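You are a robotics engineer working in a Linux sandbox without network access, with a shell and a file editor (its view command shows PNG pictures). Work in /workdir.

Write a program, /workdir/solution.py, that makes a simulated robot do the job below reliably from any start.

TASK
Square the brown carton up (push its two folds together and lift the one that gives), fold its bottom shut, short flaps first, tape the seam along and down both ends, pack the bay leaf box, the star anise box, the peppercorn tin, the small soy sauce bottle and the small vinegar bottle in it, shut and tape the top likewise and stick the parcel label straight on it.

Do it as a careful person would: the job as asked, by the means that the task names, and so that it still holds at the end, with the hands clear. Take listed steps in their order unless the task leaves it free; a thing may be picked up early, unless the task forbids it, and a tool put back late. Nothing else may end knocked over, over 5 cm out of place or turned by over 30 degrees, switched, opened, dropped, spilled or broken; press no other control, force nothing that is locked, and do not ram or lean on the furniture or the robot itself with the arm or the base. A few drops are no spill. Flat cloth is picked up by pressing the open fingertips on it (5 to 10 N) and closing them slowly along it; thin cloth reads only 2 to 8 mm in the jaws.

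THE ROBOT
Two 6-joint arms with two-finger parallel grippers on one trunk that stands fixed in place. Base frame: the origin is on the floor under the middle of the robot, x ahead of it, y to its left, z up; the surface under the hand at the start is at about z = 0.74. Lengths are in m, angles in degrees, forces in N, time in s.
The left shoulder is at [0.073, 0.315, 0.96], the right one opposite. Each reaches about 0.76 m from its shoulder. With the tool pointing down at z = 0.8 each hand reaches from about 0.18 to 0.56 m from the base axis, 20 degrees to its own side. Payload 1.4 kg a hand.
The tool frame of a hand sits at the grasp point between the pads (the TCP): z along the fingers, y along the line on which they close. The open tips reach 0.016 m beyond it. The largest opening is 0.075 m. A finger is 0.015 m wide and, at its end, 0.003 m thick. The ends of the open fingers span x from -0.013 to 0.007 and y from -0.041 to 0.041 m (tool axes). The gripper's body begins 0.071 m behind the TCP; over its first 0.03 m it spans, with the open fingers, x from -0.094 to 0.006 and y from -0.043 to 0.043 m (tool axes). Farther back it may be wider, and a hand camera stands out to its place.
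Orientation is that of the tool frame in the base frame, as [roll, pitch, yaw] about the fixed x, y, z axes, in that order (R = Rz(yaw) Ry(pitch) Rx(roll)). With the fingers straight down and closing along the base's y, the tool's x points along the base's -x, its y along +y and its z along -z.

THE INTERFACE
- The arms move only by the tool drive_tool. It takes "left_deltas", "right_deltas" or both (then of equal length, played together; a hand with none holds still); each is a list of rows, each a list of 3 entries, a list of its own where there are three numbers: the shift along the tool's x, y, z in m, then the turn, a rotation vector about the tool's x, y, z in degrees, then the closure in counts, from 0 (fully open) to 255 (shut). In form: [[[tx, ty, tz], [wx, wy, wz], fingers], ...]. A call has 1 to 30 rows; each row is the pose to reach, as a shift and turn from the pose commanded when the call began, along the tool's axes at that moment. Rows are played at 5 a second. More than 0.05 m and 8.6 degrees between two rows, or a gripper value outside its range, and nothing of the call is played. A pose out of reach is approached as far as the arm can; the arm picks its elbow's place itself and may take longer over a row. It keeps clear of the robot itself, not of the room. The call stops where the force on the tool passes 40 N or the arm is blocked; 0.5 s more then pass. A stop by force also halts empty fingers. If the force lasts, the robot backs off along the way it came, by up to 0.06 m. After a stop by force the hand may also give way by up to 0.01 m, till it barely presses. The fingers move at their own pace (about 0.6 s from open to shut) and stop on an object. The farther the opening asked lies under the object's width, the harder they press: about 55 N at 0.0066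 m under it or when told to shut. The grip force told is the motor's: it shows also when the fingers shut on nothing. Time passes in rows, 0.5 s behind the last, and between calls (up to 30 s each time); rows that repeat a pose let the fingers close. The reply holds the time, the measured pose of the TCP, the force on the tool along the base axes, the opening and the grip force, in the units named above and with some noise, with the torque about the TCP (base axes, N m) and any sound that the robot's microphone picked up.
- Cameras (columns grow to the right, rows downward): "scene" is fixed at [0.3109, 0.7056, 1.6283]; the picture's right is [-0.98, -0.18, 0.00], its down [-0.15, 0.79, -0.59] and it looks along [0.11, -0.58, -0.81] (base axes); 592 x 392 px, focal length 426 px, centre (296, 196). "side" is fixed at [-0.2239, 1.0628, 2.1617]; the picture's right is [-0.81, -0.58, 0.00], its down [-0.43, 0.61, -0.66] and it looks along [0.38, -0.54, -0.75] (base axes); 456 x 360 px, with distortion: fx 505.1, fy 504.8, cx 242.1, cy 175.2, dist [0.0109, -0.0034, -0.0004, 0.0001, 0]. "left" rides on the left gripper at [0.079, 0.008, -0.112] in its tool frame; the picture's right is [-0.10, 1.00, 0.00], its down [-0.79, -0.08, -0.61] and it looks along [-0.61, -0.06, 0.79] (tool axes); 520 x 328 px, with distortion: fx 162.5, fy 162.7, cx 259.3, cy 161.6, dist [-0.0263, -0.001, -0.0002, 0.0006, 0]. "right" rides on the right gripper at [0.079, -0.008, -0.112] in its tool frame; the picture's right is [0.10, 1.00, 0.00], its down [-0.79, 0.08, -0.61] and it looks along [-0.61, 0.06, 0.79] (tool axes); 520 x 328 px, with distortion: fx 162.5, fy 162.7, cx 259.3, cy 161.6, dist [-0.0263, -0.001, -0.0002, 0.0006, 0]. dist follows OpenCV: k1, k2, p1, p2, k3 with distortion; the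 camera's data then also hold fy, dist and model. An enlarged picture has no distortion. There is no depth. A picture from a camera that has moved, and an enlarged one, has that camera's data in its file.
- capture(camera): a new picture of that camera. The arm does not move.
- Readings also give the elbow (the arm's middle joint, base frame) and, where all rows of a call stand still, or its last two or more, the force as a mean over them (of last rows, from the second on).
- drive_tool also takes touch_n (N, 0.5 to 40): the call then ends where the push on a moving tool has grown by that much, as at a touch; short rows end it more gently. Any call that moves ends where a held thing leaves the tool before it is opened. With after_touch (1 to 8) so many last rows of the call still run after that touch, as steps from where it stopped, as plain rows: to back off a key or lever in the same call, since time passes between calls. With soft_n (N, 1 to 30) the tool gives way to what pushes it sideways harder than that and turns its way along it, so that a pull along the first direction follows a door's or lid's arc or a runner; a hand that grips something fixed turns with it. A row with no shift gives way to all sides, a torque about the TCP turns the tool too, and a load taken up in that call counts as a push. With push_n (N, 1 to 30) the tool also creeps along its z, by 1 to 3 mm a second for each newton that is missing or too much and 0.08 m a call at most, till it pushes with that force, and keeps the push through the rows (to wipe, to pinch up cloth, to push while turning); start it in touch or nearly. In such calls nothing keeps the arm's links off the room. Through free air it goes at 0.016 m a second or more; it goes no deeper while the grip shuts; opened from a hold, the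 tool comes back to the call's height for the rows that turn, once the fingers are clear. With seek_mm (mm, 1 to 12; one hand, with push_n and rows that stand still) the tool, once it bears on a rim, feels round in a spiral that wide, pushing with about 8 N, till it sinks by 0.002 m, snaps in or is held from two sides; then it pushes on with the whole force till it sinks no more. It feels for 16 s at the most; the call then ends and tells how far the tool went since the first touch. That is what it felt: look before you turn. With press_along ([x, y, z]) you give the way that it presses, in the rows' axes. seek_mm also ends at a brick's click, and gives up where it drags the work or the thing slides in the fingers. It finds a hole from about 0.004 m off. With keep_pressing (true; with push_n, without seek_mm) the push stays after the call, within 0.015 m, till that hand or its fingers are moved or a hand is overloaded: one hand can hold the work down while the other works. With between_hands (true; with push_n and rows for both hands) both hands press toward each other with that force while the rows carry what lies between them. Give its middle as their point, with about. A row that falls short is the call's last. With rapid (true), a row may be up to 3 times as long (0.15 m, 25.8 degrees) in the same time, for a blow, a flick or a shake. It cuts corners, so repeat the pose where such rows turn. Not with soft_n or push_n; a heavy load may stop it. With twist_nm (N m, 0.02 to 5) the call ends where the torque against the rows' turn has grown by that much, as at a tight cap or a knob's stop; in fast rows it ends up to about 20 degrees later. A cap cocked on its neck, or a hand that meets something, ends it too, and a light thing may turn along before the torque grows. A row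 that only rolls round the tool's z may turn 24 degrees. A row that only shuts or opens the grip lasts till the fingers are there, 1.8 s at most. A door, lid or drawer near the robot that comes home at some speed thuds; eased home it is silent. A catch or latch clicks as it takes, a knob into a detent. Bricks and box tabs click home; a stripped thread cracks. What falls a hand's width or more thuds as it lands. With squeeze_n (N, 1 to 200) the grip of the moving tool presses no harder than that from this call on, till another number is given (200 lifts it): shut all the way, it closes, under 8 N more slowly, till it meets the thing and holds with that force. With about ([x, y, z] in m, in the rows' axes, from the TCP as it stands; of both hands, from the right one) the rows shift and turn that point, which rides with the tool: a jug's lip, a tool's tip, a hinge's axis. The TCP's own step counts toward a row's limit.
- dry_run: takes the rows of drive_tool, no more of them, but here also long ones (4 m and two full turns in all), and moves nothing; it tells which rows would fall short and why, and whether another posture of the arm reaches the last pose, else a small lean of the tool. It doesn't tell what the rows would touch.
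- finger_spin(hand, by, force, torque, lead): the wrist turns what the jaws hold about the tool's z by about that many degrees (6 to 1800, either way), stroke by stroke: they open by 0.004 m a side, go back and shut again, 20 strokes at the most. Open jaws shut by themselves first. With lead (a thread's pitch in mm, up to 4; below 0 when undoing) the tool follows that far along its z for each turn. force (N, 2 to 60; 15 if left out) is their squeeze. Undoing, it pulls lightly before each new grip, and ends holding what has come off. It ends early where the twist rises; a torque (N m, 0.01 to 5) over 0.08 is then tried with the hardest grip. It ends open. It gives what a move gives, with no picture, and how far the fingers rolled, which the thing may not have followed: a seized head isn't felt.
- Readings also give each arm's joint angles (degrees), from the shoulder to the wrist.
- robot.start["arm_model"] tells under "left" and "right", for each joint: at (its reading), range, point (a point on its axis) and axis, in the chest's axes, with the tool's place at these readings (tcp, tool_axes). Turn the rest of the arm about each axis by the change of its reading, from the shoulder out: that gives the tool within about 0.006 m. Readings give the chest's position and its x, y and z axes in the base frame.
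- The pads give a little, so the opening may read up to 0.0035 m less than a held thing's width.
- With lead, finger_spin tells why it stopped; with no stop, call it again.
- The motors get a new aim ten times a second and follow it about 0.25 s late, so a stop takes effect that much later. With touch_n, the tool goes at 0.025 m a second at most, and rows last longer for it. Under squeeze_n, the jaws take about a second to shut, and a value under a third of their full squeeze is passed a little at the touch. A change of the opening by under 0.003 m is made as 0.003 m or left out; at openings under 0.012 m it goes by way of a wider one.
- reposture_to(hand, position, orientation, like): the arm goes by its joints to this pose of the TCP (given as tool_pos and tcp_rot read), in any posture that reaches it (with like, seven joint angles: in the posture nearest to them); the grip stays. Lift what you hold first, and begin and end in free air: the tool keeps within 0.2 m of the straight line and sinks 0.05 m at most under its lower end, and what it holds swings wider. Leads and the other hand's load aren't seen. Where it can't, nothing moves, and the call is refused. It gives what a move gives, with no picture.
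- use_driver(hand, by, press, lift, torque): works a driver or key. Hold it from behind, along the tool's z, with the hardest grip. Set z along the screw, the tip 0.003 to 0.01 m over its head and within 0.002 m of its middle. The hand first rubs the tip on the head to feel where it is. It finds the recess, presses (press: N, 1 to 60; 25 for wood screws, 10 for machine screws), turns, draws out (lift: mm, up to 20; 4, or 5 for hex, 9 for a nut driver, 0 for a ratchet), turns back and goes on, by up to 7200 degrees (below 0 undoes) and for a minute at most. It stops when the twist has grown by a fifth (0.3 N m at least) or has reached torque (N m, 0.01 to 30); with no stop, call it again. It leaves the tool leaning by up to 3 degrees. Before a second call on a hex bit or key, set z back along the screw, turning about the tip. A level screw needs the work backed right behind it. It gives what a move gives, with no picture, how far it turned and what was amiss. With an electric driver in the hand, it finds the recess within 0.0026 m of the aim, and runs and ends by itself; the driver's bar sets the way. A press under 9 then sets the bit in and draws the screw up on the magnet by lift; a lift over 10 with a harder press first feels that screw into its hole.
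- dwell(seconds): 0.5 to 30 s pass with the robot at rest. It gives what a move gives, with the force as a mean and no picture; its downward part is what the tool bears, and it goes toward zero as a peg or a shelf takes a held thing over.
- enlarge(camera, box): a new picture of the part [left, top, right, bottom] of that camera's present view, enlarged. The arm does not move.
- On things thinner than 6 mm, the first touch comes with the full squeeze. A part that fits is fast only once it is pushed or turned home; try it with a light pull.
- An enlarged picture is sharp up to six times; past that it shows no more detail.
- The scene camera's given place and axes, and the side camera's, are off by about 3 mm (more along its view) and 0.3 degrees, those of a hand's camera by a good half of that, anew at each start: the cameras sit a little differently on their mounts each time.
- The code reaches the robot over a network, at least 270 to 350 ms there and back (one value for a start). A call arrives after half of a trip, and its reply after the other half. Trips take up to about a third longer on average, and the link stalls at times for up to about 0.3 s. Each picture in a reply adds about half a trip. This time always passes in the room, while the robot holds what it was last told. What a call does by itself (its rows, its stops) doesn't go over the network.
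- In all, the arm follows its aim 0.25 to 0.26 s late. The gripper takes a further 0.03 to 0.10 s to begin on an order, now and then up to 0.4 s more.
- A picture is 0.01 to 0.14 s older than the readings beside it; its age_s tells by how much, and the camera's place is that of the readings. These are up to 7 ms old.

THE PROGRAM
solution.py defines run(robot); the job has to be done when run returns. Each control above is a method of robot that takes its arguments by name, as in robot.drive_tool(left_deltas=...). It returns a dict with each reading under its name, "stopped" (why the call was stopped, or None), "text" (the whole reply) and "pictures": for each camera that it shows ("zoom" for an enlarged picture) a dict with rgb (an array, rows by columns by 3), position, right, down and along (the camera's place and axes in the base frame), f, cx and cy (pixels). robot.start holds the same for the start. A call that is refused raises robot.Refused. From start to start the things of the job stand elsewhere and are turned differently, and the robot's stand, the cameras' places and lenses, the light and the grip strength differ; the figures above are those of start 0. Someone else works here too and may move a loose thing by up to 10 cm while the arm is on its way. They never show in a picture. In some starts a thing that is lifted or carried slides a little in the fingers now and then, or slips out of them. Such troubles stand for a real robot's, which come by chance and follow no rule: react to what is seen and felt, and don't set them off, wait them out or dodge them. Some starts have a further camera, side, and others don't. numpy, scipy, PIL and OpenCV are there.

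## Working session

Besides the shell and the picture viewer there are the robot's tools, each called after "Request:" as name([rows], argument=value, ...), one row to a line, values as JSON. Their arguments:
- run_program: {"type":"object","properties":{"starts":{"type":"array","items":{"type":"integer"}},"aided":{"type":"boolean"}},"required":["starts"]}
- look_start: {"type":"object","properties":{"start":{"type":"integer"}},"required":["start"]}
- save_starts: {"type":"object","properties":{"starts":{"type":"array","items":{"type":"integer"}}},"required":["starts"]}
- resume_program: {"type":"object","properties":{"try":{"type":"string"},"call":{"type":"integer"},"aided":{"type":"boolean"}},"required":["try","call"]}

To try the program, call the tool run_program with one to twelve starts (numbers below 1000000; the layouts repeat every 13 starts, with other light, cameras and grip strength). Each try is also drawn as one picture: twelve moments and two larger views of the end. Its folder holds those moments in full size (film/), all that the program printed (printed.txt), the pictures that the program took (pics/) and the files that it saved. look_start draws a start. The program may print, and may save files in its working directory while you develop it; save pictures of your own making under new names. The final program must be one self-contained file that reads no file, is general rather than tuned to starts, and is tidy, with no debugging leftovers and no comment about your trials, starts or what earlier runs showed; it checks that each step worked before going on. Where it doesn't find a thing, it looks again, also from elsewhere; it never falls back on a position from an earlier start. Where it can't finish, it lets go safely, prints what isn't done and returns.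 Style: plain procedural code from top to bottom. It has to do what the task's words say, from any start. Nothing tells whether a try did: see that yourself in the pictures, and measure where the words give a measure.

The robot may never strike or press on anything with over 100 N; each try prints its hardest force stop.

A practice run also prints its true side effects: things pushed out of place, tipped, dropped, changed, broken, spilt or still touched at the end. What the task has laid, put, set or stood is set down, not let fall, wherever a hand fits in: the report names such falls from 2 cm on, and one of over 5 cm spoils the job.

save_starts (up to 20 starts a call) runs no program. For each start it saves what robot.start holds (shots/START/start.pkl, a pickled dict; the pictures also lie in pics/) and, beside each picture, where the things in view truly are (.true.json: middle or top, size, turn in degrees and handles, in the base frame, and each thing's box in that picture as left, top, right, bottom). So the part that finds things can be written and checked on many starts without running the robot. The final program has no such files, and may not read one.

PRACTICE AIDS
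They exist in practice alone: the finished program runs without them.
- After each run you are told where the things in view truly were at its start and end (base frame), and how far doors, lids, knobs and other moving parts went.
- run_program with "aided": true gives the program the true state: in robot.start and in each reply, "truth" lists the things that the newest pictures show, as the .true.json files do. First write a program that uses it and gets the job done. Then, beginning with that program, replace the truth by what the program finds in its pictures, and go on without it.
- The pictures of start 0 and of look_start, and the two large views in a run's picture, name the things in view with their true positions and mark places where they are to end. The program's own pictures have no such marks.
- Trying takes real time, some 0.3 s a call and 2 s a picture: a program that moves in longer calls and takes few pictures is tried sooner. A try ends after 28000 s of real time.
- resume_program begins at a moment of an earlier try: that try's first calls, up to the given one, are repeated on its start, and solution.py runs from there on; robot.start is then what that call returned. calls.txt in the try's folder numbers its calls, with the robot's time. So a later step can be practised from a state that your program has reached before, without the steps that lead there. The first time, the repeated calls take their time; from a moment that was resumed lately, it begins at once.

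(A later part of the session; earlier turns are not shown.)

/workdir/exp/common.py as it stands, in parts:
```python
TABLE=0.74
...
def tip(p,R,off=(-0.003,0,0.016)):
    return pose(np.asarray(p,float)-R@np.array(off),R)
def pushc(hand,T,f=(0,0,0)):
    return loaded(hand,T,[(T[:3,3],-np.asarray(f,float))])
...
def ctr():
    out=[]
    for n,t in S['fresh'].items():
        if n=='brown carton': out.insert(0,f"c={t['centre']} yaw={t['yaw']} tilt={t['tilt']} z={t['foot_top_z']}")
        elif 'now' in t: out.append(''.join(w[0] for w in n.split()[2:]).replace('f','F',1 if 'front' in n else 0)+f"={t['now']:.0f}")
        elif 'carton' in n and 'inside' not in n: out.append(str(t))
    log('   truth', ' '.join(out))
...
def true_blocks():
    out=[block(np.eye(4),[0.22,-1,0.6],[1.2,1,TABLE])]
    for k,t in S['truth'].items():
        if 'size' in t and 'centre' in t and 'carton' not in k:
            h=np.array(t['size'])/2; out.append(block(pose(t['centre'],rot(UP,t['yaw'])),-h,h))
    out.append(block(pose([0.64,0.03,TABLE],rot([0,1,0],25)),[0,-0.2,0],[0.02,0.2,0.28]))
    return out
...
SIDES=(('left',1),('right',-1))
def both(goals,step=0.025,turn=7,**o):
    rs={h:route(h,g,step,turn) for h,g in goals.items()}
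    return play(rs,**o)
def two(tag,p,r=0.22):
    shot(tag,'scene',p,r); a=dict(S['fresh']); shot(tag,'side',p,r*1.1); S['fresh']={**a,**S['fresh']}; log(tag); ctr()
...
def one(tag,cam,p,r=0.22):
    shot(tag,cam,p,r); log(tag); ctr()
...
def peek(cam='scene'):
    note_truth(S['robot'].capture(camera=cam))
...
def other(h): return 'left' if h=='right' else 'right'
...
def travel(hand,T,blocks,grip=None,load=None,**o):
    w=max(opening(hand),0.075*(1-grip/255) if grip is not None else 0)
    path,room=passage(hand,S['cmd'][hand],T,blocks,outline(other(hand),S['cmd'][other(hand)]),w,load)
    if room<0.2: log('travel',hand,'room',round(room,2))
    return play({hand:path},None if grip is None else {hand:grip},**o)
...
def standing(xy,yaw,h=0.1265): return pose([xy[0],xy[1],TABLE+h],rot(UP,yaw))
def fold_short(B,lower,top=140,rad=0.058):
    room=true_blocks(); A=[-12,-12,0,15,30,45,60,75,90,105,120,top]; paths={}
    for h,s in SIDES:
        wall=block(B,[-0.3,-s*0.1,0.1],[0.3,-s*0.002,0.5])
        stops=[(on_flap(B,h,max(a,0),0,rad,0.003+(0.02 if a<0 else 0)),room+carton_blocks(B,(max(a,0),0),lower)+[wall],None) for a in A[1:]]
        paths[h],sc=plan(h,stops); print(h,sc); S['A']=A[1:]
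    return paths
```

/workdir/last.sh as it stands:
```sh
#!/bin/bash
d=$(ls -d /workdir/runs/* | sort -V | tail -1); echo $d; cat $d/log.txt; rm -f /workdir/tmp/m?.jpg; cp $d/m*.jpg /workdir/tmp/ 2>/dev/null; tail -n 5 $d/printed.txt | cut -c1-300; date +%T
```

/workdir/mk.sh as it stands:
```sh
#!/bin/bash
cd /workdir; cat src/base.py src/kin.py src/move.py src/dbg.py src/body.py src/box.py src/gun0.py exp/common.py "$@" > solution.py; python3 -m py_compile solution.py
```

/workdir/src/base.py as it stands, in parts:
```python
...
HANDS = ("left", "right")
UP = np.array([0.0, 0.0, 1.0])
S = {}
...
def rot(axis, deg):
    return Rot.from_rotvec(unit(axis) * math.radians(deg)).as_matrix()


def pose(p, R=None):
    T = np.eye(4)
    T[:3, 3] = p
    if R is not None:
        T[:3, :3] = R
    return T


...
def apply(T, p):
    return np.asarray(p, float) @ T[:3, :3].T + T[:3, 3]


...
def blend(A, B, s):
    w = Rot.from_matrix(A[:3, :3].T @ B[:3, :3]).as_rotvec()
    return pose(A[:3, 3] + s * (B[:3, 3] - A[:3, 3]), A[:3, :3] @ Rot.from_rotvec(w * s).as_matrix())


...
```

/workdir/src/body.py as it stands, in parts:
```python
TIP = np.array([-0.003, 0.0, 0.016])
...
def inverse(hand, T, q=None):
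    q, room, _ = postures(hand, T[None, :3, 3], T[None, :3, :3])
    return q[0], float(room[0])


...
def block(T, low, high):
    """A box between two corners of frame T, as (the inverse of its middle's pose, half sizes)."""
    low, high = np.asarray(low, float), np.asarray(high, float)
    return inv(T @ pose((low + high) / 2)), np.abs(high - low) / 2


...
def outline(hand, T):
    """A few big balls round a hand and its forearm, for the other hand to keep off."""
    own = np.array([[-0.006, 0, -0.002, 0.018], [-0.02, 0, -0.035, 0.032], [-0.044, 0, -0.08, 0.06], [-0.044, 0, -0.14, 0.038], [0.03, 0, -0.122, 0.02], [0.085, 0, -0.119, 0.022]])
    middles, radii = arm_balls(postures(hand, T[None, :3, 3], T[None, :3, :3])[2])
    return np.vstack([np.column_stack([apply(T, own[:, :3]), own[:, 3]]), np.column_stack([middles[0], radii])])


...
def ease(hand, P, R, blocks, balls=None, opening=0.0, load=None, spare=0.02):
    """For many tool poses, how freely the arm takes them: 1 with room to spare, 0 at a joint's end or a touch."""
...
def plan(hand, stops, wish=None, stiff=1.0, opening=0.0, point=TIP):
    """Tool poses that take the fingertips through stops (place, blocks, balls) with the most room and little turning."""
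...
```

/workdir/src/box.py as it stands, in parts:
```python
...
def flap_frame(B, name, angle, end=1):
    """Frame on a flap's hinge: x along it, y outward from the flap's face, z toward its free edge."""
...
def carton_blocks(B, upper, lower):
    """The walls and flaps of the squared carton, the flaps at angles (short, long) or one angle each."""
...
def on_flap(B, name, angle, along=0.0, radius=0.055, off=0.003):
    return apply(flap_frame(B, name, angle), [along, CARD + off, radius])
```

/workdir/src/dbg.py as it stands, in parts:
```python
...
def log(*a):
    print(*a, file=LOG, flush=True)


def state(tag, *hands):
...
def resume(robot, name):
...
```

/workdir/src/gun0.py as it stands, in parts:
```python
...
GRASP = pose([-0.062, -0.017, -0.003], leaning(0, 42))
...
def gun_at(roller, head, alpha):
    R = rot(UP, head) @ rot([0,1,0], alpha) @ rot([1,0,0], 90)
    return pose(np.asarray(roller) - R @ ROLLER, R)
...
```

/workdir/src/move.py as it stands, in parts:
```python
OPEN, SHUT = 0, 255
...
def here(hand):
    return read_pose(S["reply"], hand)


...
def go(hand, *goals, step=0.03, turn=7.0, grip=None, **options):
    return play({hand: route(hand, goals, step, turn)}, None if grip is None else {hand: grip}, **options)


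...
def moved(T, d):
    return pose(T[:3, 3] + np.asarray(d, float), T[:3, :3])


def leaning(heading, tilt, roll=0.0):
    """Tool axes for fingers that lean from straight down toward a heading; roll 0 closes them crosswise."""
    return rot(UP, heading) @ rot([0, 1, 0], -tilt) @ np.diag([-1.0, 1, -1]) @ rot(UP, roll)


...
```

View /workdir/tmp/m0.jpg

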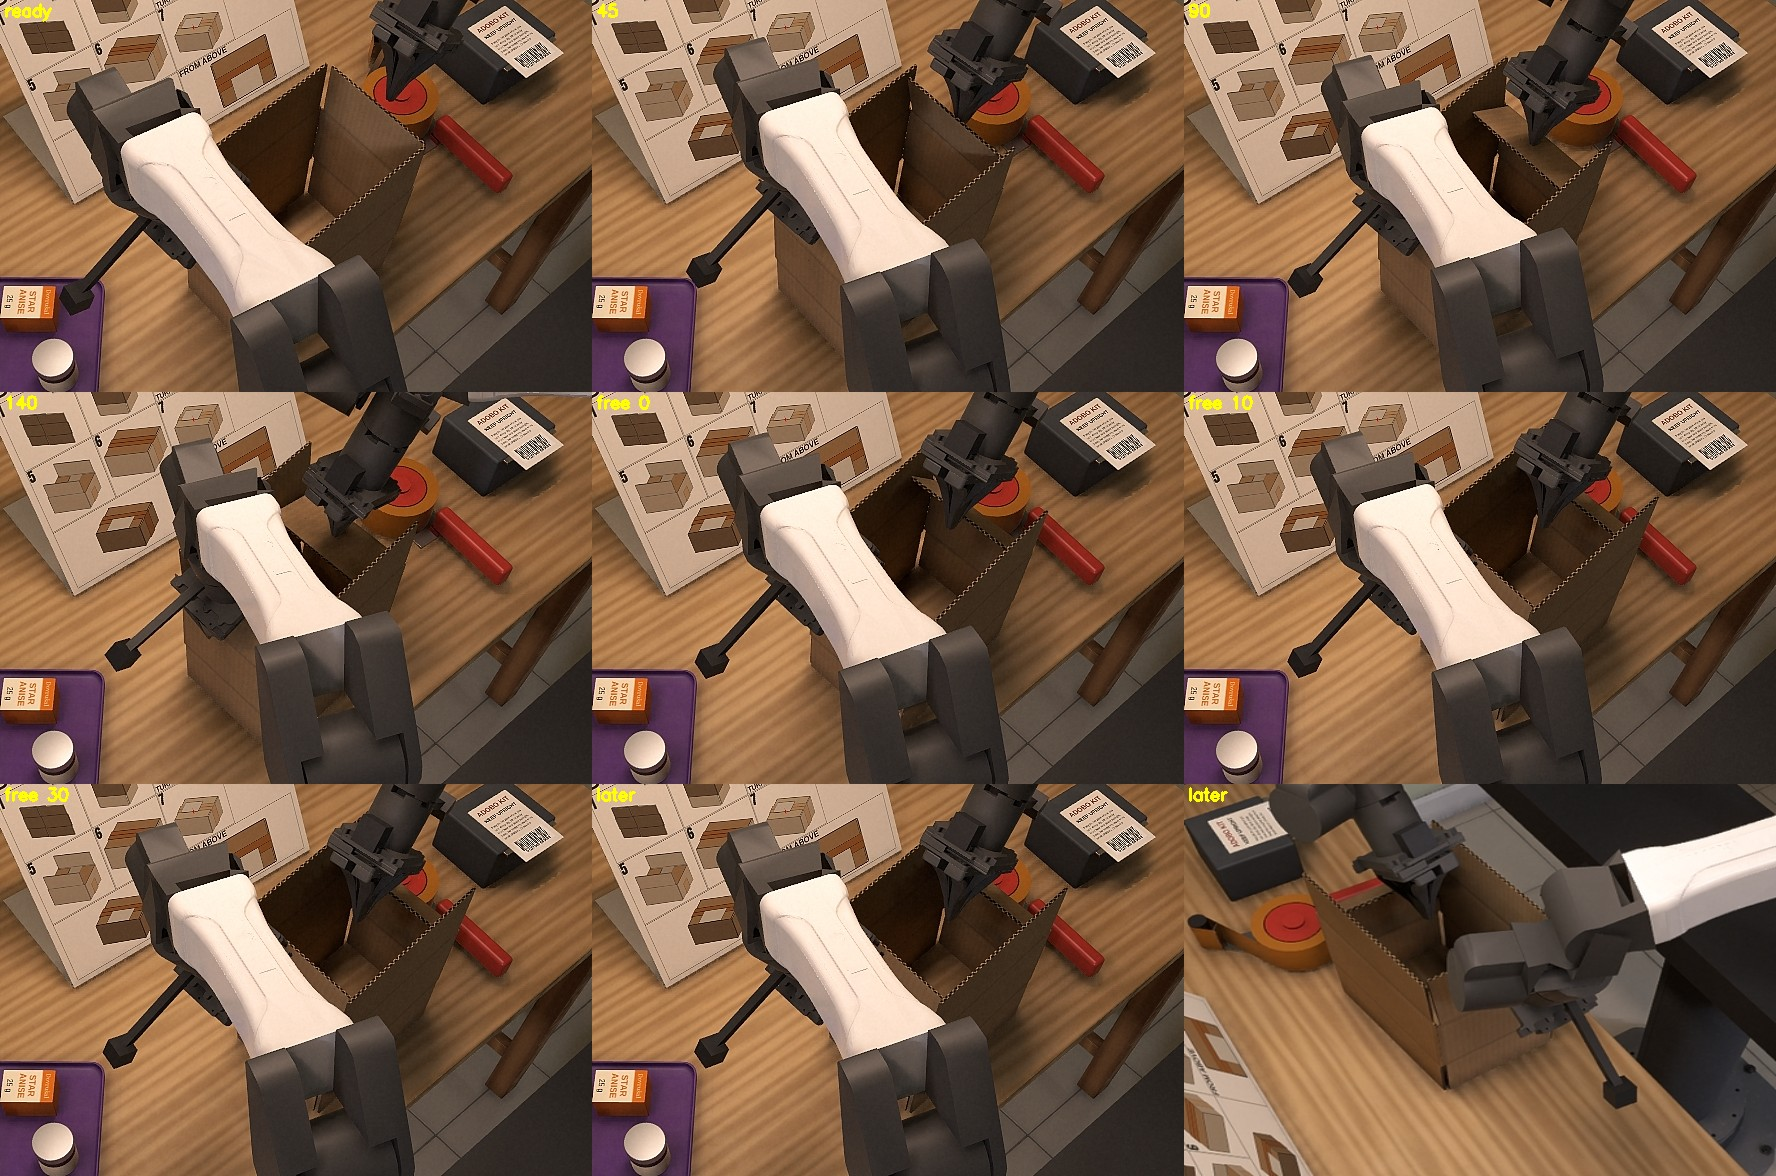

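```bash
cd /workdir; cat >> exp/common.py <<'E'
def tipnow(h): return apply(here(h),TIP)
def along_plan(A,poses,a):
    k=int(np.clip(np.searchsorted(A,a)-1,0,len(A)-2))
    return blend(poses[k],poses[k+1],(a-A[k])/(A[k+1]-A[k]))
def bend(B,names,A,P,angles,push,rad=0.058,along={},look=True):
    for a in angles:
        goals={}; want={}
        for h,name in names.items():
            R=along_plan(A,P[h],a)[:3,:3]; want[h]=on_flap(B,name,a,along.get(h,0),rad)
            goals[h]=[pushc(h,tip(want[h],R),-push[h]*flap_frame(B,name,a)[:3,1])]
        both(goals,step=0.008)
        s=f"a={a} t={S['reply']['time_s']}"
        for h,name in names.items():
            e=flap_frame(B,name,a)[:3,:3].T@(tipnow(h)-want[h])
            s+=f" | {h} push={push[h]:.1f} e={np.round(e*1000)} F={S['reply'][h+'_contact_force']}"
            push[h]=float(np.clip(push[h]+220*e[1],0,18))
        log(s)
        if look: peek(); ctr()
E
cat > exp/f2.py <<'E'

def run(robot):
    resume(robot,'033_start13')
    B=standing((0.421,0.021),2); c=B[:3,3]+[0,0,0.06]
    bl=true_blocks()+carton_blocks(B,(0,0),(0,0))
    P=fold_short(B,(0,0)); A=S['A']
    for h in ('right','left'): travel(h,P[h][0],bl,grip=SHUT)
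    both({h:P[h][1:2] for h in HANDS},step=0.008)
    push={h:6.0 for h in HANDS}; names={h:h for h in HANDS}
    bend(B,names,A,P,[8,16,24,32,42,52,64,76,90],push); one('90','scene',c)
    bend(B,names,A,P,[102,114,126,138,138],push); one('138','scene',c)
    keep={h:S['cmd'][h] for h in HANDS}
    for hold in (0,20):
        if hold:
            both({h:P[h][6:9]+[keep[h]] for h in HANDS},step=0.012); robot.dwell(seconds=hold); peek(); ctr()
        both({h:P[h][:4:-1] for h in HANDS},step=0.012); one(f'free {hold}','scene',c)
    robot.dwell(seconds=10); two('later',c)
E
./mk.sh exp/f2.py
```

```text
(no output)
```

Request:
resume_program(try="033_start13", call=45, aided=true)

```text
start 13: the program ran to its end; ended at 279 s after 43 calls; force stops 0; side effects: none; picture: runs/035_start13/film.png
truly, at the start (base frame, m): brown carton middle [0.419, 0.047, 0.742], turned -91.0 degrees; bay leaf box middle [0.67, 0.404, 0.76], turned 139.0 degrees; brown carton inside top [0.375, 0.048, 0.818], turned -91.0 degrees; star anise box middle [0.585, 0.306, 0.764], turned 139.0 degrees; peppercorn tin middle [0.497, 0.33, 0.772], turned 139.0 degrees; small soy sauce bottle middle [0.633, 0.49, 0.784], turned 139.0 degrees; small vinegar bottle middle [0.564, 0.411, 0.784], turned 139.0 degrees; parcel label middle [0.461, -0.459, 0.815], turned -94.0 degrees; brown carton back bottom flap middle [0.327, -0.1, 0.751], turned to 0.0 degrees (shut 90.0, open 0.0); brown carton front bottom flap middle [0.331, 0.049, 0.742], turned to 0.0 degrees (shut 90.0, open 0.0); brown carton left bottom flap middle [0.335, 0.084, 0.748], turned to 0.0 degrees (shut 90.0, open 0.0); brown carton back wall middle [0.416, -0.103, 0.751], turned to 178.0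 degrees (shut 90.0, open 0.0); brown carton left wall middle [0.42, 0.082, 0.748], turned to 2.0 degrees (shut 90.0, open 0.0); brown carton back top flap middle [0.504, -0.105, 0.751], turned to 0.0 degrees (shut 90.0, open 0.0); brown carton front top flap middle [0.508, 0.045, 0.742], turned to 0.0 degrees (shut 90.0, open 0.0); brown carton left top flap middle [0.505, 0.08, 0.748], turned to 0.0 degrees (shut 90.0, open 0.0)
truly, at the end (base frame, m): brown carton middle [0.345, 0.021, 0.866], turned -88.0 degrees; bay leaf box middle [0.67, 0.404, 0.76], turned 139.0 degrees; brown carton inside top [0.422, 0.024, 0.911], turned -88.0 degrees; star anise box middle [0.585, 0.306, 0.764], turned 139.0 degrees; peppercorn tin middle [0.497, 0.33, 0.772], turned 139.0 degrees; small soy sauce bottle middle [0.633, 0.49, 0.784], turned 139.0 degrees; small vinegar bottle middle [0.564, 0.411, 0.784], turned 139.0 degrees; parcel label middle [0.461, -0.459, 0.815], turned -94.0 degrees; brown carton left bottom flap middle [0.418, 0.094, 0.914], turned to 89.4 degrees (shut 90.0, open 0.0); brown carton right bottom flap middle [0.426, -0.053, 0.915], turned to 87.9 degrees (shut 90.0, open 0.0); brown carton left wall middle [0.418, 0.132, 0.866], turned to 87.5 degrees (shut 90.0, open 0.0); brown carton right wall middle [0.426, -0.091, 0.866], turned to 87.5 degrees (shut 90.0, open 0.0); brown carton back bottom flap middle [0.5, 0.02, 0.955], turned to -1.3 degrees (shut 90.0, open 0.0); brown carton front bottom flap middle [0.344, 0.021, 0.955], turned to -1.5 degrees (shut 90.0, open 0.0); brown carton back wall middle [0.499, 0.02, 0.866], turned to 92.5 degrees (shut 90.0, open 0.0); brown carton left top flap middle [0.418, 0.132, 0.782], turned to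 1.2 degrees (shut 90.0, open 0.0)
truly, parts that move: brown carton back bottom flap turns from 90 (shut) to 0 (open) degrees: 0 at the start, -1.3 to 0.2 on the way, -1.3 at the end; brown carton front bottom flap turns from 90 (shut) to 0 (open) degrees: 0 at the start, -1.5 to 1.2 on the way, -1.5 at the end; brown carton left bottom flap turns from 90 (shut) to 0 (open) degrees: 0 at the start, 0 to 149.4 on the way, 89.4 at the end; brown carton back wall turns from 90 (shut) to 0 (open) degrees: 178 at the start, 92.5 to 178 on the way, 92.5 at the end; brown carton left wall turns from 90 (shut) to 0 (open) degrees: 2 at the start, 2 to 87.5 on the way, 87.5 at the end; brown carton back top flap turns from 90 (shut) to 0 (open) degrees: 0 at the start, 0 to 0 on the way, 0 at the end; brown carton front top flap turns from 90 (shut) to 0 (open) degrees: 0 at the start, 0 to 0 on the way, 0 at the end; brown carton left top flap turns from 90 (shut) to 0 (open) degrees: 0 at the start, 0 to 1.2 on the way, 1.2 at the end
left 0.836509714768649
right 0.8361163241131314
```

```bash
cd /workdir; ./last.sh | sed 's/tilt=90 z=[^]]*]//'
```

```text
/workdir/runs/035_start13
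resumed at 198.3 state of 198.0
travel right room -0.39
a=8 t=213.0 | left push=6.0 e=[-1. -8.  5.] F=[-3.4, 4.6, 0.1] | right push=6.0 e=[  1. -10.   6.] F=[3.0, -3.7, 2.5]
   truth c=[0.345, 0.022, 0.866] yaw=-88.0  lbf=10 rbf=11 lw=87 rw=87 bbf=0 Fbf=1 bw=93 ltf=1
a=16 t=214.4 | left push=4.3 e=[-2. -1.  1.] F=[-3.5, 3.6, -1.4] | right push=3.9 e=[ 1. -1.  2.] F=[4.0, -2.1, 3.1]
   truth c=[0.345, 0.022, 0.866] yaw=-88.0  lbf=12 rbf=12 lw=87 rw=87 Fbf=1 bbf=0 bw=93 ltf=1
a=24 t=215.9 | left push=4.1 e=[-2.  4. -3.] F=[-4.6, 6.3, -0.8] | right push=3.7 e=[ 2.  4. -1.] F=[2.7, -4.6, 2.9]
   truth c=[0.345, 0.022, 0.866] yaw=-88.0  lbf=14 rbf=14 lw=87 rw=87 Fbf=1 bbf=0 bw=93 ltf=1
a=32 t=217.6 | left push=4.9 e=[ 1.  6. -5.] F=[2.9, 5.5, 4.2] | right push=4.6 e=[ 2.  4. -2.] F=[-3.1, -5.6, 1.1]
   truth c=[0.345, 0.022, 0.866] yaw=-88.0  lbf=20 rbf=22 lw=87 rw=87 bbf=0 Fbf=1 bw=93 ltf=1
a=42 t=219.3 | left push=6.3 e=[ 0.  4. -6.] F=[0.9, 4.5, 3.3] | right push=5.4 e=[ 2.  2. -3.] F=[0.4, -4.8, 3.3]
   truth c=[0.345, 0.022, 0.866] yaw=-88.0  lbf=32 rbf=34 lw=87 rw=87 bbf=0 Fbf=1 bw=93 ltf=1
a=52 t=221.0 | left push=7.2 e=[-1. -1. -5.] F=[-1.3, 5.3, 3.6] | right push=5.8 e=[ 2.  1. -3.] F=[-1.3, -4.0, 4.7]
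   truth c=[0.345, 0.022, 0.866] yaw=-88.0  lbf=50 rbf=44 lw=87 rw=87 bbf=0 Fbf=0 bw=93 ltf=1
a=64 t=222.8 | left push=7.0 e=[-1.  2. -5.] F=[1.2, 4.0, 6.3] | right push=6.0 e=[ 1.  2. -2.] F=[4.7, -1.6, 7.3]
   truth c=[0.345, 0.022, 0.866] yaw=-88.0  lbf=60 rbf=57 lw=87 rw=87 bbf=-0 Fbf=-0 bw=93 ltf=1
a=76 t=224.7 | left push=7.5 e=[-1.  4. -7.] F=[-0.9, 4.0, 7.3] | right push=6.4 e=[ 1.  3. -3.] F=[1.2, -2.8, 7.0]
   truth c=[0.345, 0.022, 0.866] yaw=-88.0  lbf=73 rbf=71 lw=87 rw=87 bbf=-1 Fbf=-2 bw=93 ltf=1
a=90 t=226.6 | left push=8.4 e=[-6. -9. -5.] F=[1.8, -1.0, 5.0] | right push=7.0 e=[ 2. -5. -5.] F=[-2.1, -2.1, 4.5]
   truth c=[0.345, 0.021, 0.866] yaw=-88.0  lbf=111 rbf=100 lw=87 rw=87 Fbf=-2 bbf=-1 bw=92 ltf=1
90
   truth c=[0.345, 0.021, 0.866] yaw=-88.0  lbf=111 rbf=100 lw=87 rw=87 Fbf=-2 bbf=-1 bw=92 ltf=1
a=102 t=228.7 | left push=6.4 e=[-7. -6. -3.] F=[-0.5, -2.3, 3.8] | right push=5.9 e=[ 1. -3. -4.] F=[3.2, 2.1, 5.5]
   truth c=[0.345, 0.021, 0.866] yaw=-88.0  lbf=120 rbf=112 lw=87 rw=87 Fbf=-2 bbf=-1 bw=92 ltf=1
a=114 t=230.4 | left push=5.0 e=[-6. -4. -1.] F=[0.6, -2.6, 3.3] | right push=5.2 e=[ 2. -4. -4.] F=[0.2, 3.1, 4.6]
   truth c=[0.345, 0.021, 0.866] yaw=-88.0  lbf=130 rbf=125 lw=87 rw=87 bw=92 Fbf=-2 bbf=-1 ltf=1
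a=126 t=231.9 | left push=4.1 e=[-4. -4. -3.] F=[-1.5, -0.9, 1.9] | right push=4.3 e=[ 1. -2. -4.] F=[-2.6, 0.3, 3.9]
   truth c=[0.345, 0.021, 0.866] yaw=-88.0  lbf=142 rbf=134 lw=87 rw=87 bw=92 ltf=1 rtf=0 bbf=-1
a=138 t=233.4 | left push=3.2 e=[-2. -1. -1.] F=[0.7, -3.2, 1.9] | right push=3.9 e=[ 2. -3. -2.] F=[-6.7, -1.6, 0.0]
   truth c=[0.345, 0.021, 0.866] yaw=-88.0  rbf=148 lbf=149 lw=87 rw=87 ltf=1 rtf=0 bw=92 Fbf=-2
a=138 t=234.8 | left push=3.1 e=[-2. -1. -1.] F=[-2.7, -1.3, 1.0] | right push=3.1 e=[ 2. -3. -2.] F=[-1.3, 0.3, 1.2]
   truth c=[0.345, 0.021, 0.866] yaw=-88.0  rbf=148 lbf=149 lw=87 rw=87 ltf=1 rtf=0 bw=92 Fbf=-2
138
   truth c=[0.345, 0.021, 0.866] yaw=-88.0  rbf=148 lbf=149 lw=87 rw=87 ltf=1 rtf=0 bw=92 Fbf=-2
free 0
   truth c=[0.345, 0.021, 0.866] yaw=-88.0  lbf=87 rbf=85 lw=88 rw=88 Fbf=-2 bbf=-1 bw=92 ltf=1
   truth c=[0.345, 0.021, 0.866] yaw=-88.0  rbf=146 lbf=148 lw=87 rw=88 ltf=1 rtf=0 bw=92 Fbf=-2
free 20
   truth c=[0.345, 0.021, 0.866] yaw=-88.0  lbf=89 rbf=88 lw=88 rw=88 Fbf=-2 bbf=-1 bw=92 ltf=1
later
   truth c=[0.345, 0.021, 0.866] yaw=-88.0  lbf=89 rbf=88 lw=88 rw=88 bbf=-1 Fbf=-2 bw=92 ltf=1
left 0.836509714768649
right 0.8361163241131314
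14:37:06
```

```bash
cd /workdir; tail -4 runs/035_start13/calls.txt; ls runs | head -40 | tr '\n' ' '; ls runs/003*/pics runs/004*/pics runs/005*/pics 2>/dev/null | tr '\n' ' ' | cut -c1-1500; ls tmp
```

```text
85 267.1 s enlarge
86 278.1 s dwell
87 278.4 s enlarge
88 278.8 s enlarge
002_start0 003_start0 004_start0 005_start0 006_start0 007_start0 008_start0 009_start0 010_start0 011_start0 012_start0 013_start0 014_start0 015_start0 016_start0 017_start0 018_start0 019_start0 020_start0 021_start0 022_start0 023_start0 024_start0 025_start0 026_start0 027_start0 028_start0 029_start0 030_start13 030_start26 031_start0 032_start13 033_start13 034_start13 035_start13 runs/003_start0/pics: 000_left.json 000_left.png 000_right.json 000_right.png 000_scene.json 000_scene.png 000_side.json 000_side.png 004_scene.json 004_scene.png  runs/004_start0/pics: 000_left.json 000_left.png 000_right.json 000_right.png 000_scene.json 000_scene.png 000_side.json 000_side.png 003_right.json 003_right.png 004_zoom.json 004_zoom.png 008_right.json 008_right.png 009_zoom.json 009_zoom.png 010_zoom.json 010_zoom.png 011_zoom.json 011_zoom.png 012_zoom.json 012_zoom.png 013_zoom.json 013_zoom.png 014_zoom.json 014_zoom.png  runs/005_start0/pics: 000_left.json 000_left.png 000_right.json 000_right.png 000_scene.json 000_scene.png 000_side.json 000_side.png 003_right.json 003_right.png 007_right.json 007_right.png 008_zoom.json 008_zoom.png 010_right.json 010_right.png 011_zoom.json 011_zoom.png 014_right.json 014_right.png 015_zoom.json 015_zoom.png 018_zoom.json 018_zoom.png 
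a.jpg
a.png
a.py
all.png
all.txt
b.png
lay.py
lib.py
m0.jpg
t1.py
t2.py
t3.py
t4.py
t5.py
t6.py
t7.py
```

```bash
cd /workdir; python3 - <<'E'
import cv2,numpy as np
fs=['runs/004_start0/pics/%s.png'%n for n in ('009_zoom','010_zoom','011_zoom','012_zoom','013_zoom','014_zoom')]
ims=[cv2.resize(cv2.imread(f),(560,360)) for f in fs]
cv2.imwrite('tmp/a.jpg',np.vstack([np.hstack(ims[:3]),np.hstack(ims[3:])]))
E
```

```text
(no output)
```

View /workdir/tmp/a.jpg

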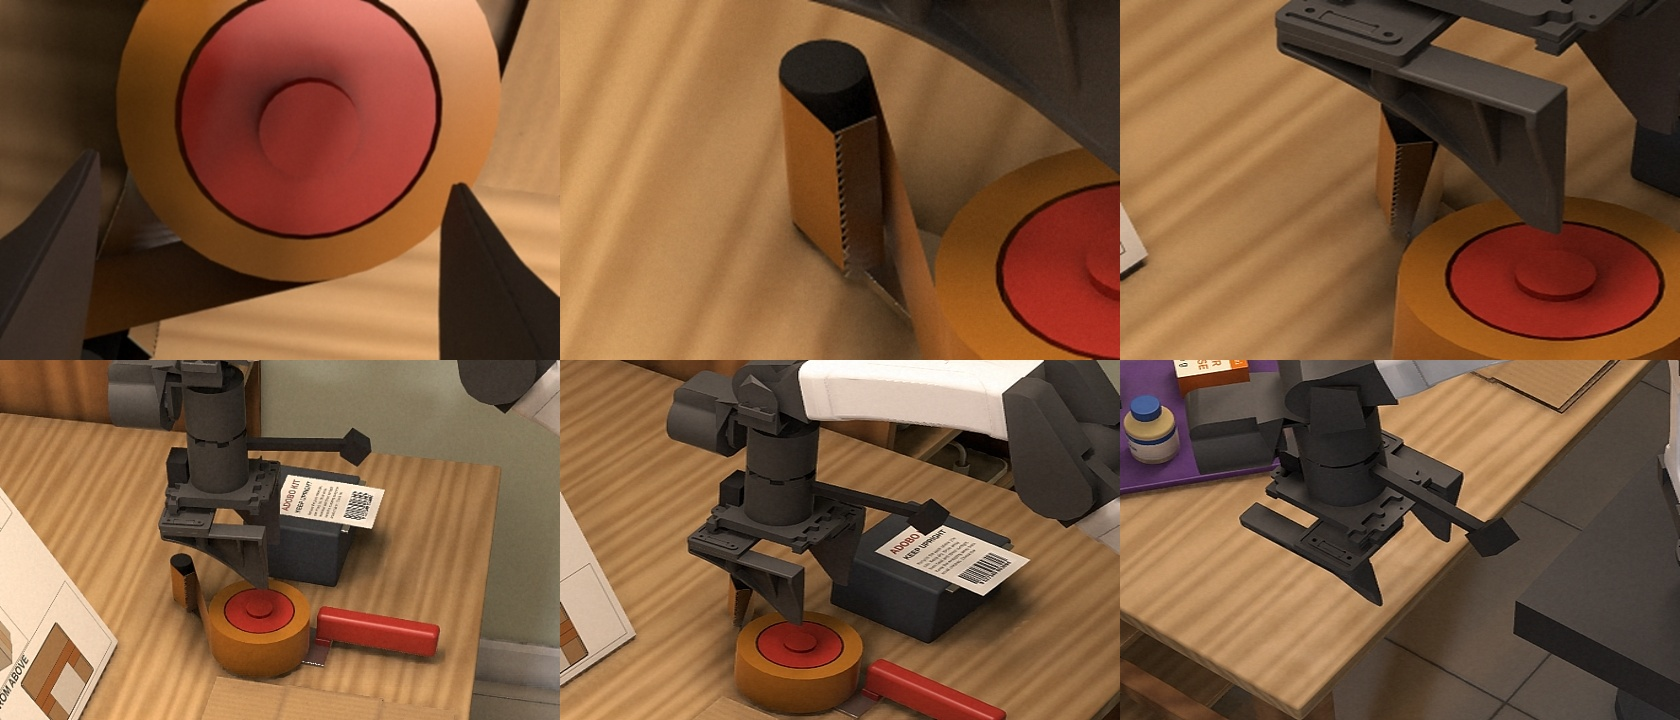

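```bash
cd /workdir; cat >> exp/common.py <<'E'
def fold_long(B,lower,names,rad=0.055):
    room=true_blocks(); A=[-12,0,15,30,45,60,75,90]; paths={}
    for h,s in SIDES:
        wall=block(B,[-0.3,-s*0.1,0.17],[0.3,s*0.01,0.5]); o=other(h)
        stops=[(on_flap(B,names[h],max(a,0),0,rad,0.003+(0.02 if a<0 else 0)),room+carton_blocks(B,(90,max(a,0)),lower)+[wall],outline(o,paths[o][i]) if o in paths else None) for i,a in enumerate(A)]
        paths[h],sc=plan(h,stops); print(h,sc)
    return A,paths
E
cat > tmp/a.py <<'E'
exec(open('/workdir/tmp/lay.py').read().split("if __name__")[0])
hist,_=pickle.load(open('/workdir/runs/033_start13/state.pkl','rb'))
S.update(hist[max(hist)])
B=standing((0.421,0.021),2)
for names in (dict(left='far',right='near'),dict(left='near',right='far')):
  A,P=fold_long(B,(0,0),names)
  for h in P:
    for a,T in list(zip(A,P[h]))[::7]: print(h,a,T[:3,3],'z',T[:3,2].round(2),'x',T[:3,0].round(2),inverse(h,T)[0].round())
for y,z,al in ((-0.105,0.86,90),(-0.105,0.86,80),(-0.1,0.935,80),(0,0.935,80),(0.13,0.935,80),(0.13,0.935,45),(0.147,0.86,45),(0.147,0.86,80)):
    print(y,z,al,inverse('right',gun_at([0.421,y,z],-88,al)@GRASP))
E
python3 tmp/a.py
```

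```text
left 0.5693552464246749
right 0.774130404636909
left -12 [0.518  0.0358 0.9829] z [ 0.09 -0.74 -0.67] x [-0.98 -0.17  0.05] [15. 51. 45. 61. 47. 36.]
left 90 [0.4335 0.0313 0.9343] z [ 0.3  -0.68 -0.67] x [-0.9  -0.43  0.04] [ 21.  21. 107.  14.  58.  58.]
right -12 [0.3037 0.0143 0.974 ] z [ 0.92  0.37 -0.1 ] x [-0.36  0.93  0.1 ] [ 63.   7. 160. -69. 131. 101.]
right 90 [0.3874 0.0152 0.9309] z [ 0.73  0.46 -0.5 ] x [-0.62  0.76 -0.21] [ 41.   7. 136. -23.  98.  81.]
left 0.8454295498592862
right 0.5011983553570971
left -12 [0.307  0.0278 0.9708] z [ 0.74 -0.67 -0.1 ] x [-0.25 -0.12 -0.96] [ 49. -15. 163. -52.  97.  16.]
left 90 [0.3914 0.0321 0.9292] z [ 0.48 -0.72 -0.5 ] x [-0.64  0.09 -0.76] [ 29.   5. 131. -14.  66.  14.]
right -12 [0.5205 0.0091 0.9767] z [-0.06  0.95 -0.31] x [-0.99 -0.09 -0.07] [17. 58. 48. 40. 22. 32.]
right 90 [0.4374 0.0096 0.9338] z [ 0.04  0.74 -0.67] x [-0.99 -0.08 -0.14] [25. 36. 80. 36. 49. 27.]
-0.105 0.86 90 (array([  36.383 ,  -12.655 ,  121.1875,   28.9602,  114.8138, -155.3983]), -37.39826472370342)
-0.105 0.86 80 (array([  44.358 ,   -4.3835,  112.5616,   36.2744,  125.9135, -153.9656]), -35.965565402302474)
-0.1 0.935 80 (array([  45.0456,   -2.3523,   93.4422,   53.7717,  126.3112, -153.2713]), -35.2713242078097)
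0 0.935 80 (array([  55.8944,   17.521 ,   69.5492,   65.3611,  131.9807, -141.3215]), -23.32153377009081)
0.13 0.935 80 (array([  64.4761,   53.4796,   13.7608,   92.7186,  135.4574, -130.4516]), -16.23921488820876)
0.13 0.935 45 (array([  71.1588,   67.3414,   13.7608,  119.4924,  149.6389, -119.8495]), -31.492448856560685)
0.147 0.86 45 (array([  71.6423,   73.7194,   13.7608,  113.8824,  149.4658, -118.9587]), -25.882435454189334)
0.147 0.86 80 (array([  65.3091,   61.1164,   13.7608,   85.8828,  135.7374, -129.3304]), -16.23921488820876)
```

```bash
cd /workdir; cat > tmp/a.py <<'E'
exec(open('/workdir/tmp/lay.py').read().split("if __name__")[0])
import itertools
def prof(a2): return [(-0.1255,-0.055,85),(-0.1255,0,85),(-0.11,0.012,80),(0,0.012,(80+a2)/2),(0.11,0.012,a2+5),(0.1255,-0.055,a2),(0.1255,-0.055,a2+25)]
tab=[block(np.eye(4),[0.25,-1,0.6],[1.2,1,TABLE]),block(pose([0.64,0.03,TABLE],rot([0,1,0],25)),[0,-0.2,0],[0.02,0.2,0.28])]
C=list(itertools.product((0.36,0.40,0.44,0.48),(-0.2,-0.15,-0.1,-0.05,0,0.05,0.1),range(-180,180,15)))
for a2 in (40,70):
 for hand in HANDS:
  for flip in (0,1):
   for p in (-25,0,20,42):
    Gr=pose([-0.062,-0.017,-0.003],leaning(0,p,180*flip)); out=[]
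    for rim in (0.9205,0.848):
      T=np.array([[gun_at(np.array([x,y,rim+z])+s*rot(UP,psi)[:,0],psi+180,al)@Gr for s,z,al in prof(a2)] for x,y,psi in C]).reshape(-1,4,4) if 0 else None
      loc=np.array([gun_at(np.array([s,0,rim+z]),180,al)@Gr for s,z,al in prof(a2)])
      T=(np.array([pose([x,y,0],rot(UP,psi)) for x,y,psi in C])[:,None]@loc[None]).reshape(-1,4,4)
      sc=ease(hand,T[:,:3,3],T[:,:3,:3],tab,None,0.022).reshape(len(C),-1).min(1)
      out.append(sc)
    sc=np.minimum(*out); k=np.argsort(-sc)[:3]
    print(a2,hand,'flip',flip,'p',p,'n>0.5:',(sc>0.5).sum(),[(C[i],round(sc[i],2)) for i in k] if sc.max()>0 else '')
E
python3 tmp/a.py | sed 's/np.float64//g'
```

```text
40 left flip 0 p -25 n>0.5: 0 
40 left flip 0 p 0 n>0.5: 0 
40 left flip 0 p 20 n>0.5: 0 
40 left flip 0 p 42 n>0.5: 0 
40 left flip 1 p -25 n>0.5: 1 [((0.48, -0.2, 45), (0.69)), ((0.48, -0.2, 30), (0.28)), ((0.44, -0.2, 45), (0.25))]
40 left flip 1 p 0 n>0.5: 76 [((0.48, 0.1, 75), (1.0)), ((0.48, 0.1, 60), (1.0)), ((0.48, 0.1, 45), (1.0))]
40 left flip 1 p 20 n>0.5: 65 [((0.48, 0.1, 90), (1.0)), ((0.48, 0.1, 75), (1.0)), ((0.48, 0.1, 60), (1.0))]
40 left flip 1 p 42 n>0.5: 12 [((0.36, 0, 60), (1.0)), ((0.4, 0.05, 60), (1.0)), ((0.44, 0.1, 75), (1.0))]
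40 right flip 0 p -25 n>0.5: 0 
40 right flip 0 p 0 n>0.5: 0 
40 right flip 0 p 20 n>0.5: 0 
40 right flip 0 p 42 n>0.5: 0 
40 right flip 1 p -25 n>0.5: 0 
40 right flip 1 p 0 n>0.5: 49 [((0.48, -0.15, 120), (1.0)), ((0.48, -0.15, 105), (1.0)), ((0.48, -0.15, 90), (1.0))]
40 right flip 1 p 20 n>0.5: 29 [((0.48, -0.05, 120), (1.0)), ((0.44, -0.15, 105), (1.0)), ((0.48, -0.1, 120), (1.0))]
40 right flip 1 p 42 n>0.5: 5 [((0.48, -0.2, 120), (1.0)), ((0.44, -0.2, 120), (1.0)), ((0.44, -0.15, 120), (1.0))]
70 left flip 0 p -25 n>0.5: 0 
70 left flip 0 p 0 n>0.5: 0 
70 left flip 0 p 20 n>0.5: 0 
70 left flip 0 p 42 n>0.5: 0 
70 left flip 1 p -25 n>0.5: 0 [((0.48, -0.2, 45), (0.32)), ((0.48, -0.2, 30), (0.28)), ((0.44, -0.2, 30), (0.05))]
70 left flip 1 p 0 n>0.5: 140 [((0.48, 0.1, 105), (1.0)), ((0.36, -0.15, 0), (1.0)), ((0.48, 0.1, 90), (1.0))]
70 left flip 1 p 20 n>0.5: 93 [((0.48, 0.1, 90), (1.0)), ((0.48, 0.1, 75), (1.0)), ((0.48, 0.1, 60), (1.0))]
70 left flip 1 p 42 n>0.5: 22 [((0.36, -0.05, 45), (1.0)), ((0.4, 0.1, 60), (1.0)), ((0.36, 0.1, 60), (1.0))]
70 right flip 0 p -25 n>0.5: 0 
70 right flip 0 p 0 n>0.5: 0 
70 right flip 0 p 20 n>0.5: 2 [((0.4, -0.2, 165), (0.76)), ((0.36, -0.2, 165), (0.6)), ((0.4, -0.1, -180), (0.23))]
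70 right flip 0 p 42 n>0.5: 0 [((0.36, -0.2, 165), (0.0)), ((0.36, -0.1, -180), (-0.46)), ((0.4, -0.2, 165), (-0.85))]
70 right flip 1 p -25 n>0.5: 0 
70 right flip 1 p 0 n>0.5: 151 [((0.48, 0.1, 150), (1.0)), ((0.48, 0.1, 135), (1.0)), ((0.48, 0.1, 120), (1.0))]
70 right flip 1 p 20 n>0.5: 125 [((0.48, 0.05, 135), (1.0)), ((0.48, 0.1, 135), (1.0)), ((0.48, 0, 150), (1.0))]
70 right flip 1 p 42 n>0.5: 44 [((0.36, -0.1, 120), (1.0)), ((0.36, -0.1, 135), (1.0)), ((0.36, -0.1, 150), (1.0))]
```

```bash
cd /workdir
cat > exp/f3.py <<'E'

def run(robot):
    resume(robot,'035_start13')
    B=standing((0.422,0.022),2); c=B[:3,3]+[0,0,0.06]
    bl=true_blocks()+carton_blocks(B,(88,0),(0,0))
    names=dict(left='far',right='near')
    A,P=fold_long(B,(0,0),names)
    both({h:[moved(S['cmd'][h],[0,s*0.06,0.05])] for h,s in SIDES})
    for h in ('right','left'): travel(h,P[h][0],bl,grip=SHUT)
    one('ready','scene',c)
    both({h:P[h][1:2] for h in HANDS},step=0.008)
    push={h:6.0 for h in HANDS}
    bend(B,names,A,P,[10,20,30,42,54,66,78,90,92],push,0.055); two('90',c)
    go('right',moved(S['cmd']['right'],-0.012*UP)); robot.dwell(seconds=10)
    go('left',*P['left'][:2:-1],step=0.012); two('left off',c)
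E
./mk.sh exp/f3.py
```

```text
(no output)
```

Request:
resume_program(try="035_start13", call=88, aided=true)

```text
start 13: the program ran to its end; ended at 335 s after 31 calls; force stops 0; side effects: padala carton front bottom is still touched; picture: runs/036_start13/film.png
truly, at the start (base frame, m): brown carton middle [0.419, 0.047, 0.742], turned -91.0 degrees; bay leaf box middle [0.67, 0.404, 0.76], turned 139.0 degrees; brown carton inside top [0.375, 0.048, 0.818], turned -91.0 degrees; star anise box middle [0.585, 0.306, 0.764], turned 139.0 degrees; peppercorn tin middle [0.497, 0.33, 0.772], turned 139.0 degrees; small soy sauce bottle middle [0.633, 0.49, 0.784], turned 139.0 degrees; small vinegar bottle middle [0.564, 0.411, 0.784], turned 139.0 degrees; parcel label middle [0.461, -0.459, 0.815], turned -94.0 degrees; brown carton back bottom flap middle [0.327, -0.1, 0.751], turned to 0.0 degrees (shut 90.0, open 0.0); brown carton front bottom flap middle [0.331, 0.049, 0.742], turned to 0.0 degrees (shut 90.0, open 0.0); brown carton left bottom flap middle [0.335, 0.084, 0.748], turned to 0.0 degrees (shut 90.0, open 0.0); brown carton back wall middle [0.416, -0.103, 0.751], turned to 178.0 degrees (shut 90.0, open 0.0); brown carton left wall middle [0.42, 0.082, 0.748], turned to 2.0 degrees (shut 90.0, open 0.0); brown carton back top flap middle [0.504, -0.105, 0.751], turned to 0.0 degrees (shut 90.0, open 0.0); brown carton front top flap middle [0.508, 0.045, 0.742], turned to 0.0 degrees (shut 90.0, open 0.0); brown carton left top flap middle [0.505, 0.08, 0.748], turned to 0.0 degrees (shut 90.0, open 0.0)
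truly, at the end (base frame, m): brown carton middle [0.292, -0.015, 0.866], turned -69.0 degrees; bay leaf box middle [0.67, 0.404, 0.76], turned 139.0 degrees; brown carton inside top [0.364, 0.012, 0.911], turned -69.0 degrees; star anise box middle [0.585, 0.306, 0.764], turned 139.0 degrees; peppercorn tin middle [0.497, 0.33, 0.772], turned 139.0 degrees; small soy sauce bottle middle [0.633, 0.49, 0.784], turned 139.0 degrees; small vinegar bottle middle [0.564, 0.411, 0.784], turned 139.0 degrees; parcel label middle [0.461, -0.459, 0.815], turned -94.0 degrees; brown carton back bottom flap middle [0.437, 0.033, 0.955], turned to 1.4 degrees (shut 90.0, open 0.0); brown carton front bottom flap middle [0.328, -0.001, 0.917], turned to 90.3 degrees (shut 90.0, open 0.0); brown carton back wall middle [0.438, 0.034, 0.866], turned to 92.6 degrees (shut 90.0, open 0.0); brown carton right bottom flap middle [0.393, -0.059, 0.913], turned to 90.0 degrees (shut 90.0, open 0.0); brown carton left bottom flap middle [0.338, 0.078, 0.913], turned to 90.0 degrees (shut 90.0, open 0.0); brown carton left wall middle [0.326, 0.114, 0.866], turned to 87.4 degrees (shut 90.0, open 0.0); brown carton right wall middle [0.405, -0.095, 0.866], turned to 87.4 degrees (shut 90.0, open 0.0); brown carton back top flap middle [0.438, 0.034, 0.778], turned to 0.0 degrees (shut 90.0, open 0.0)
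truly, parts that move: brown carton back bottom flap turns from 90 (shut) to 0 (open) degrees: 0 at the start, -1.3 to 7.6 on the way, 1.4 at the end; brown carton front bottom flap turns from 90 (shut) to 0 (open) degrees: 0 at the start, -1.5 to 90.3 on the way, 90.3 at the end; brown carton left bottom flap turns from 90 (shut) to 0 (open) degrees: 0 at the start, 0 to 149.4 on the way, 90 at the end; brown carton back wall turns from 90 (shut) to 0 (open) degrees: 178 at the start, 92.3 to 178 on the way, 92.6 at the end; brown carton left wall turns from 90 (shut) to 0 (open) degrees: 2 at the start, 2 to 87.7 on the way, 87.4 at the end; brown carton back top flap turns from 90 (shut) to 0 (open) degrees: 0 at the start, -0.6 to 1.5 on the way, 0 at the end; brown carton front top flap turns from 90 (shut) to 0 (open) degrees: 0 at the start, 0 to 1 on the way, 1 at the end; brown carton left top flap turns from 90 (shut) to 0 (open) degrees: 0 at the start, 0 to 1.2 on the way, 1.2 at the end
left 0.5695139437913894
right 0.7723567823916397
```

```bash
cd /workdir; ./last.sh | sed 's/tilt=90 z=[^]]*]//'
```

```text
/workdir/runs/036_start13
resumed at 278.8 state of 266.8
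ready
   truth c=[0.335, 0.021, 0.866] yaw=-88.0 tilt=86 z=[0.816, 0.917] bbf=-1 Fbf=-2 bw=92 rbf=88 lbf=89 lw=88 btf=0 rw=88
a=10 t=302.7 | left push=6.0 e=[-1. -5. -1.] F=[-6.2, 2.0, -3.3] | right push=6.0 e=[-6. -0. 43.] F=[-5.6, -2.2, 7.0]
   truth c=[0.337, 0.021, 0.866] yaw=-88.0 tilt=87 z=[0.816, 0.917] bbf=7 Fbf=14 bw=93 lbf=89 rbf=88 lw=87 rw=87 btf=0
a=20 t=304.4 | left push=4.9 e=[-2.  2. -5.] F=[7.9, 0.0, 1.3] | right push=5.9 e=[-6.  8. 40.] F=[-5.7, -1.5, 7.4]
   truth c=[0.334, 0.021, 0.866] yaw=-87.0 tilt=88 z=[0.815, 0.917] bbf=7 Fbf=20 bw=93 lbf=89 rbf=88 lw=87 rw=87 btf=0
a=30 t=306.3 | left push=5.4 e=[ -4.  -8. -10.] F=[7.9, -0.7, 1.8] | right push=7.7 e=[-7.  4. 28.] F=[-2.4, 0.1, 5.2]
   truth c=[0.316, 0.014, 0.866] yaw=-83.0  bbf=5 Fbf=43 bw=93 rbf=88 lbf=89 rw=87 lw=87 btf=0
a=42 t=308.4 | left push=3.7 e=[ -4. -10.  -9.] F=[11.3, -0.8, 0.9] | right push=8.6 e=[-9. -5. 10.] F=[-2.3, 0.9, 5.9]
   truth c=[0.305, 0.002, 0.866] yaw=-79.0  bbf=3 Fbf=68 rbf=88 bw=92 lbf=89 rw=88 lw=88 btf=-0
a=54 t=310.1 | left push=1.4 e=[ -3.  -4. -10.] F=[10.0, -0.4, 0.7] | right push=7.4 e=[-5. -5.  3.] F=[-1.1, 2.6, 3.9]
   truth c=[0.304, -0.001, 0.866] yaw=-79.0  bbf=2 Fbf=78 rbf=88 lbf=89 bw=92 rw=88 lw=88 btf=-0
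a=66 t=311.8 | left push=0.7 e=[ -3.   6. -11.] F=[4.7, 0.7, 1.3] | right push=6.3 e=[-2. -5. -0.] F=[-1.9, 1.3, 5.9]
   truth c=[0.304, -0.001, 0.866] yaw=-79.0  bbf=2 Fbf=85 rbf=89 lbf=90 bw=92 rw=88 lw=88 btf=0
a=78 t=313.6 | left push=1.9 e=[ -4.   9. -18.] F=[9.3, 1.3, 1.9] | right push=5.3 e=[-0.  4. -0.] F=[-5.7, -2.8, 9.1]
   truth c=[0.306, 0.0, 0.866] yaw=-78.0  bbf=8 Fbf=86 bw=93 rbf=89 lbf=90 rw=87 lw=87 btf=2
a=90 t=315.7 | left push=3.9 e=[-12. -15.  -8.] F=[9.0, 0.2, 1.6] | right push=6.1 e=[ 3. -1. -7.] F=[-3.5, -1.0, 6.1]
   truth c=[0.293, -0.015, 0.866] yaw=-69.0  bw=93 bbf=5 Fbf=90 rbf=90 lbf=90 rw=87 lw=87 btf=-0
a=92 t=317.6 | left push=0.7 e=[ -9.  -9. -11.] F=[6.2, 1.6, 0.2] | right push=5.8 e=[ 3. -1. -8.] F=[-3.1, -0.8, 7.2]
   truth c=[0.292, -0.015, 0.866] yaw=-69.0  bw=93 bbf=4 Fbf=90 rbf=90 lbf=90 rw=87 lw=87 btf=-1
90
   truth c=[0.292, -0.015, 0.866] yaw=-69.0  bw=93 bbf=4 Fbf=90 rbf=90 lbf=90 rw=87 lw=87 btf=-1
left off
   truth c=[0.292, -0.015, 0.866] yaw=-69.0  bbf=1 Fbf=90 bw=93 rbf=90 lbf=90 lw=87 rw=87 btf=0
left 0.5695139437913894
right 0.7723567823916397
14:43:41
```

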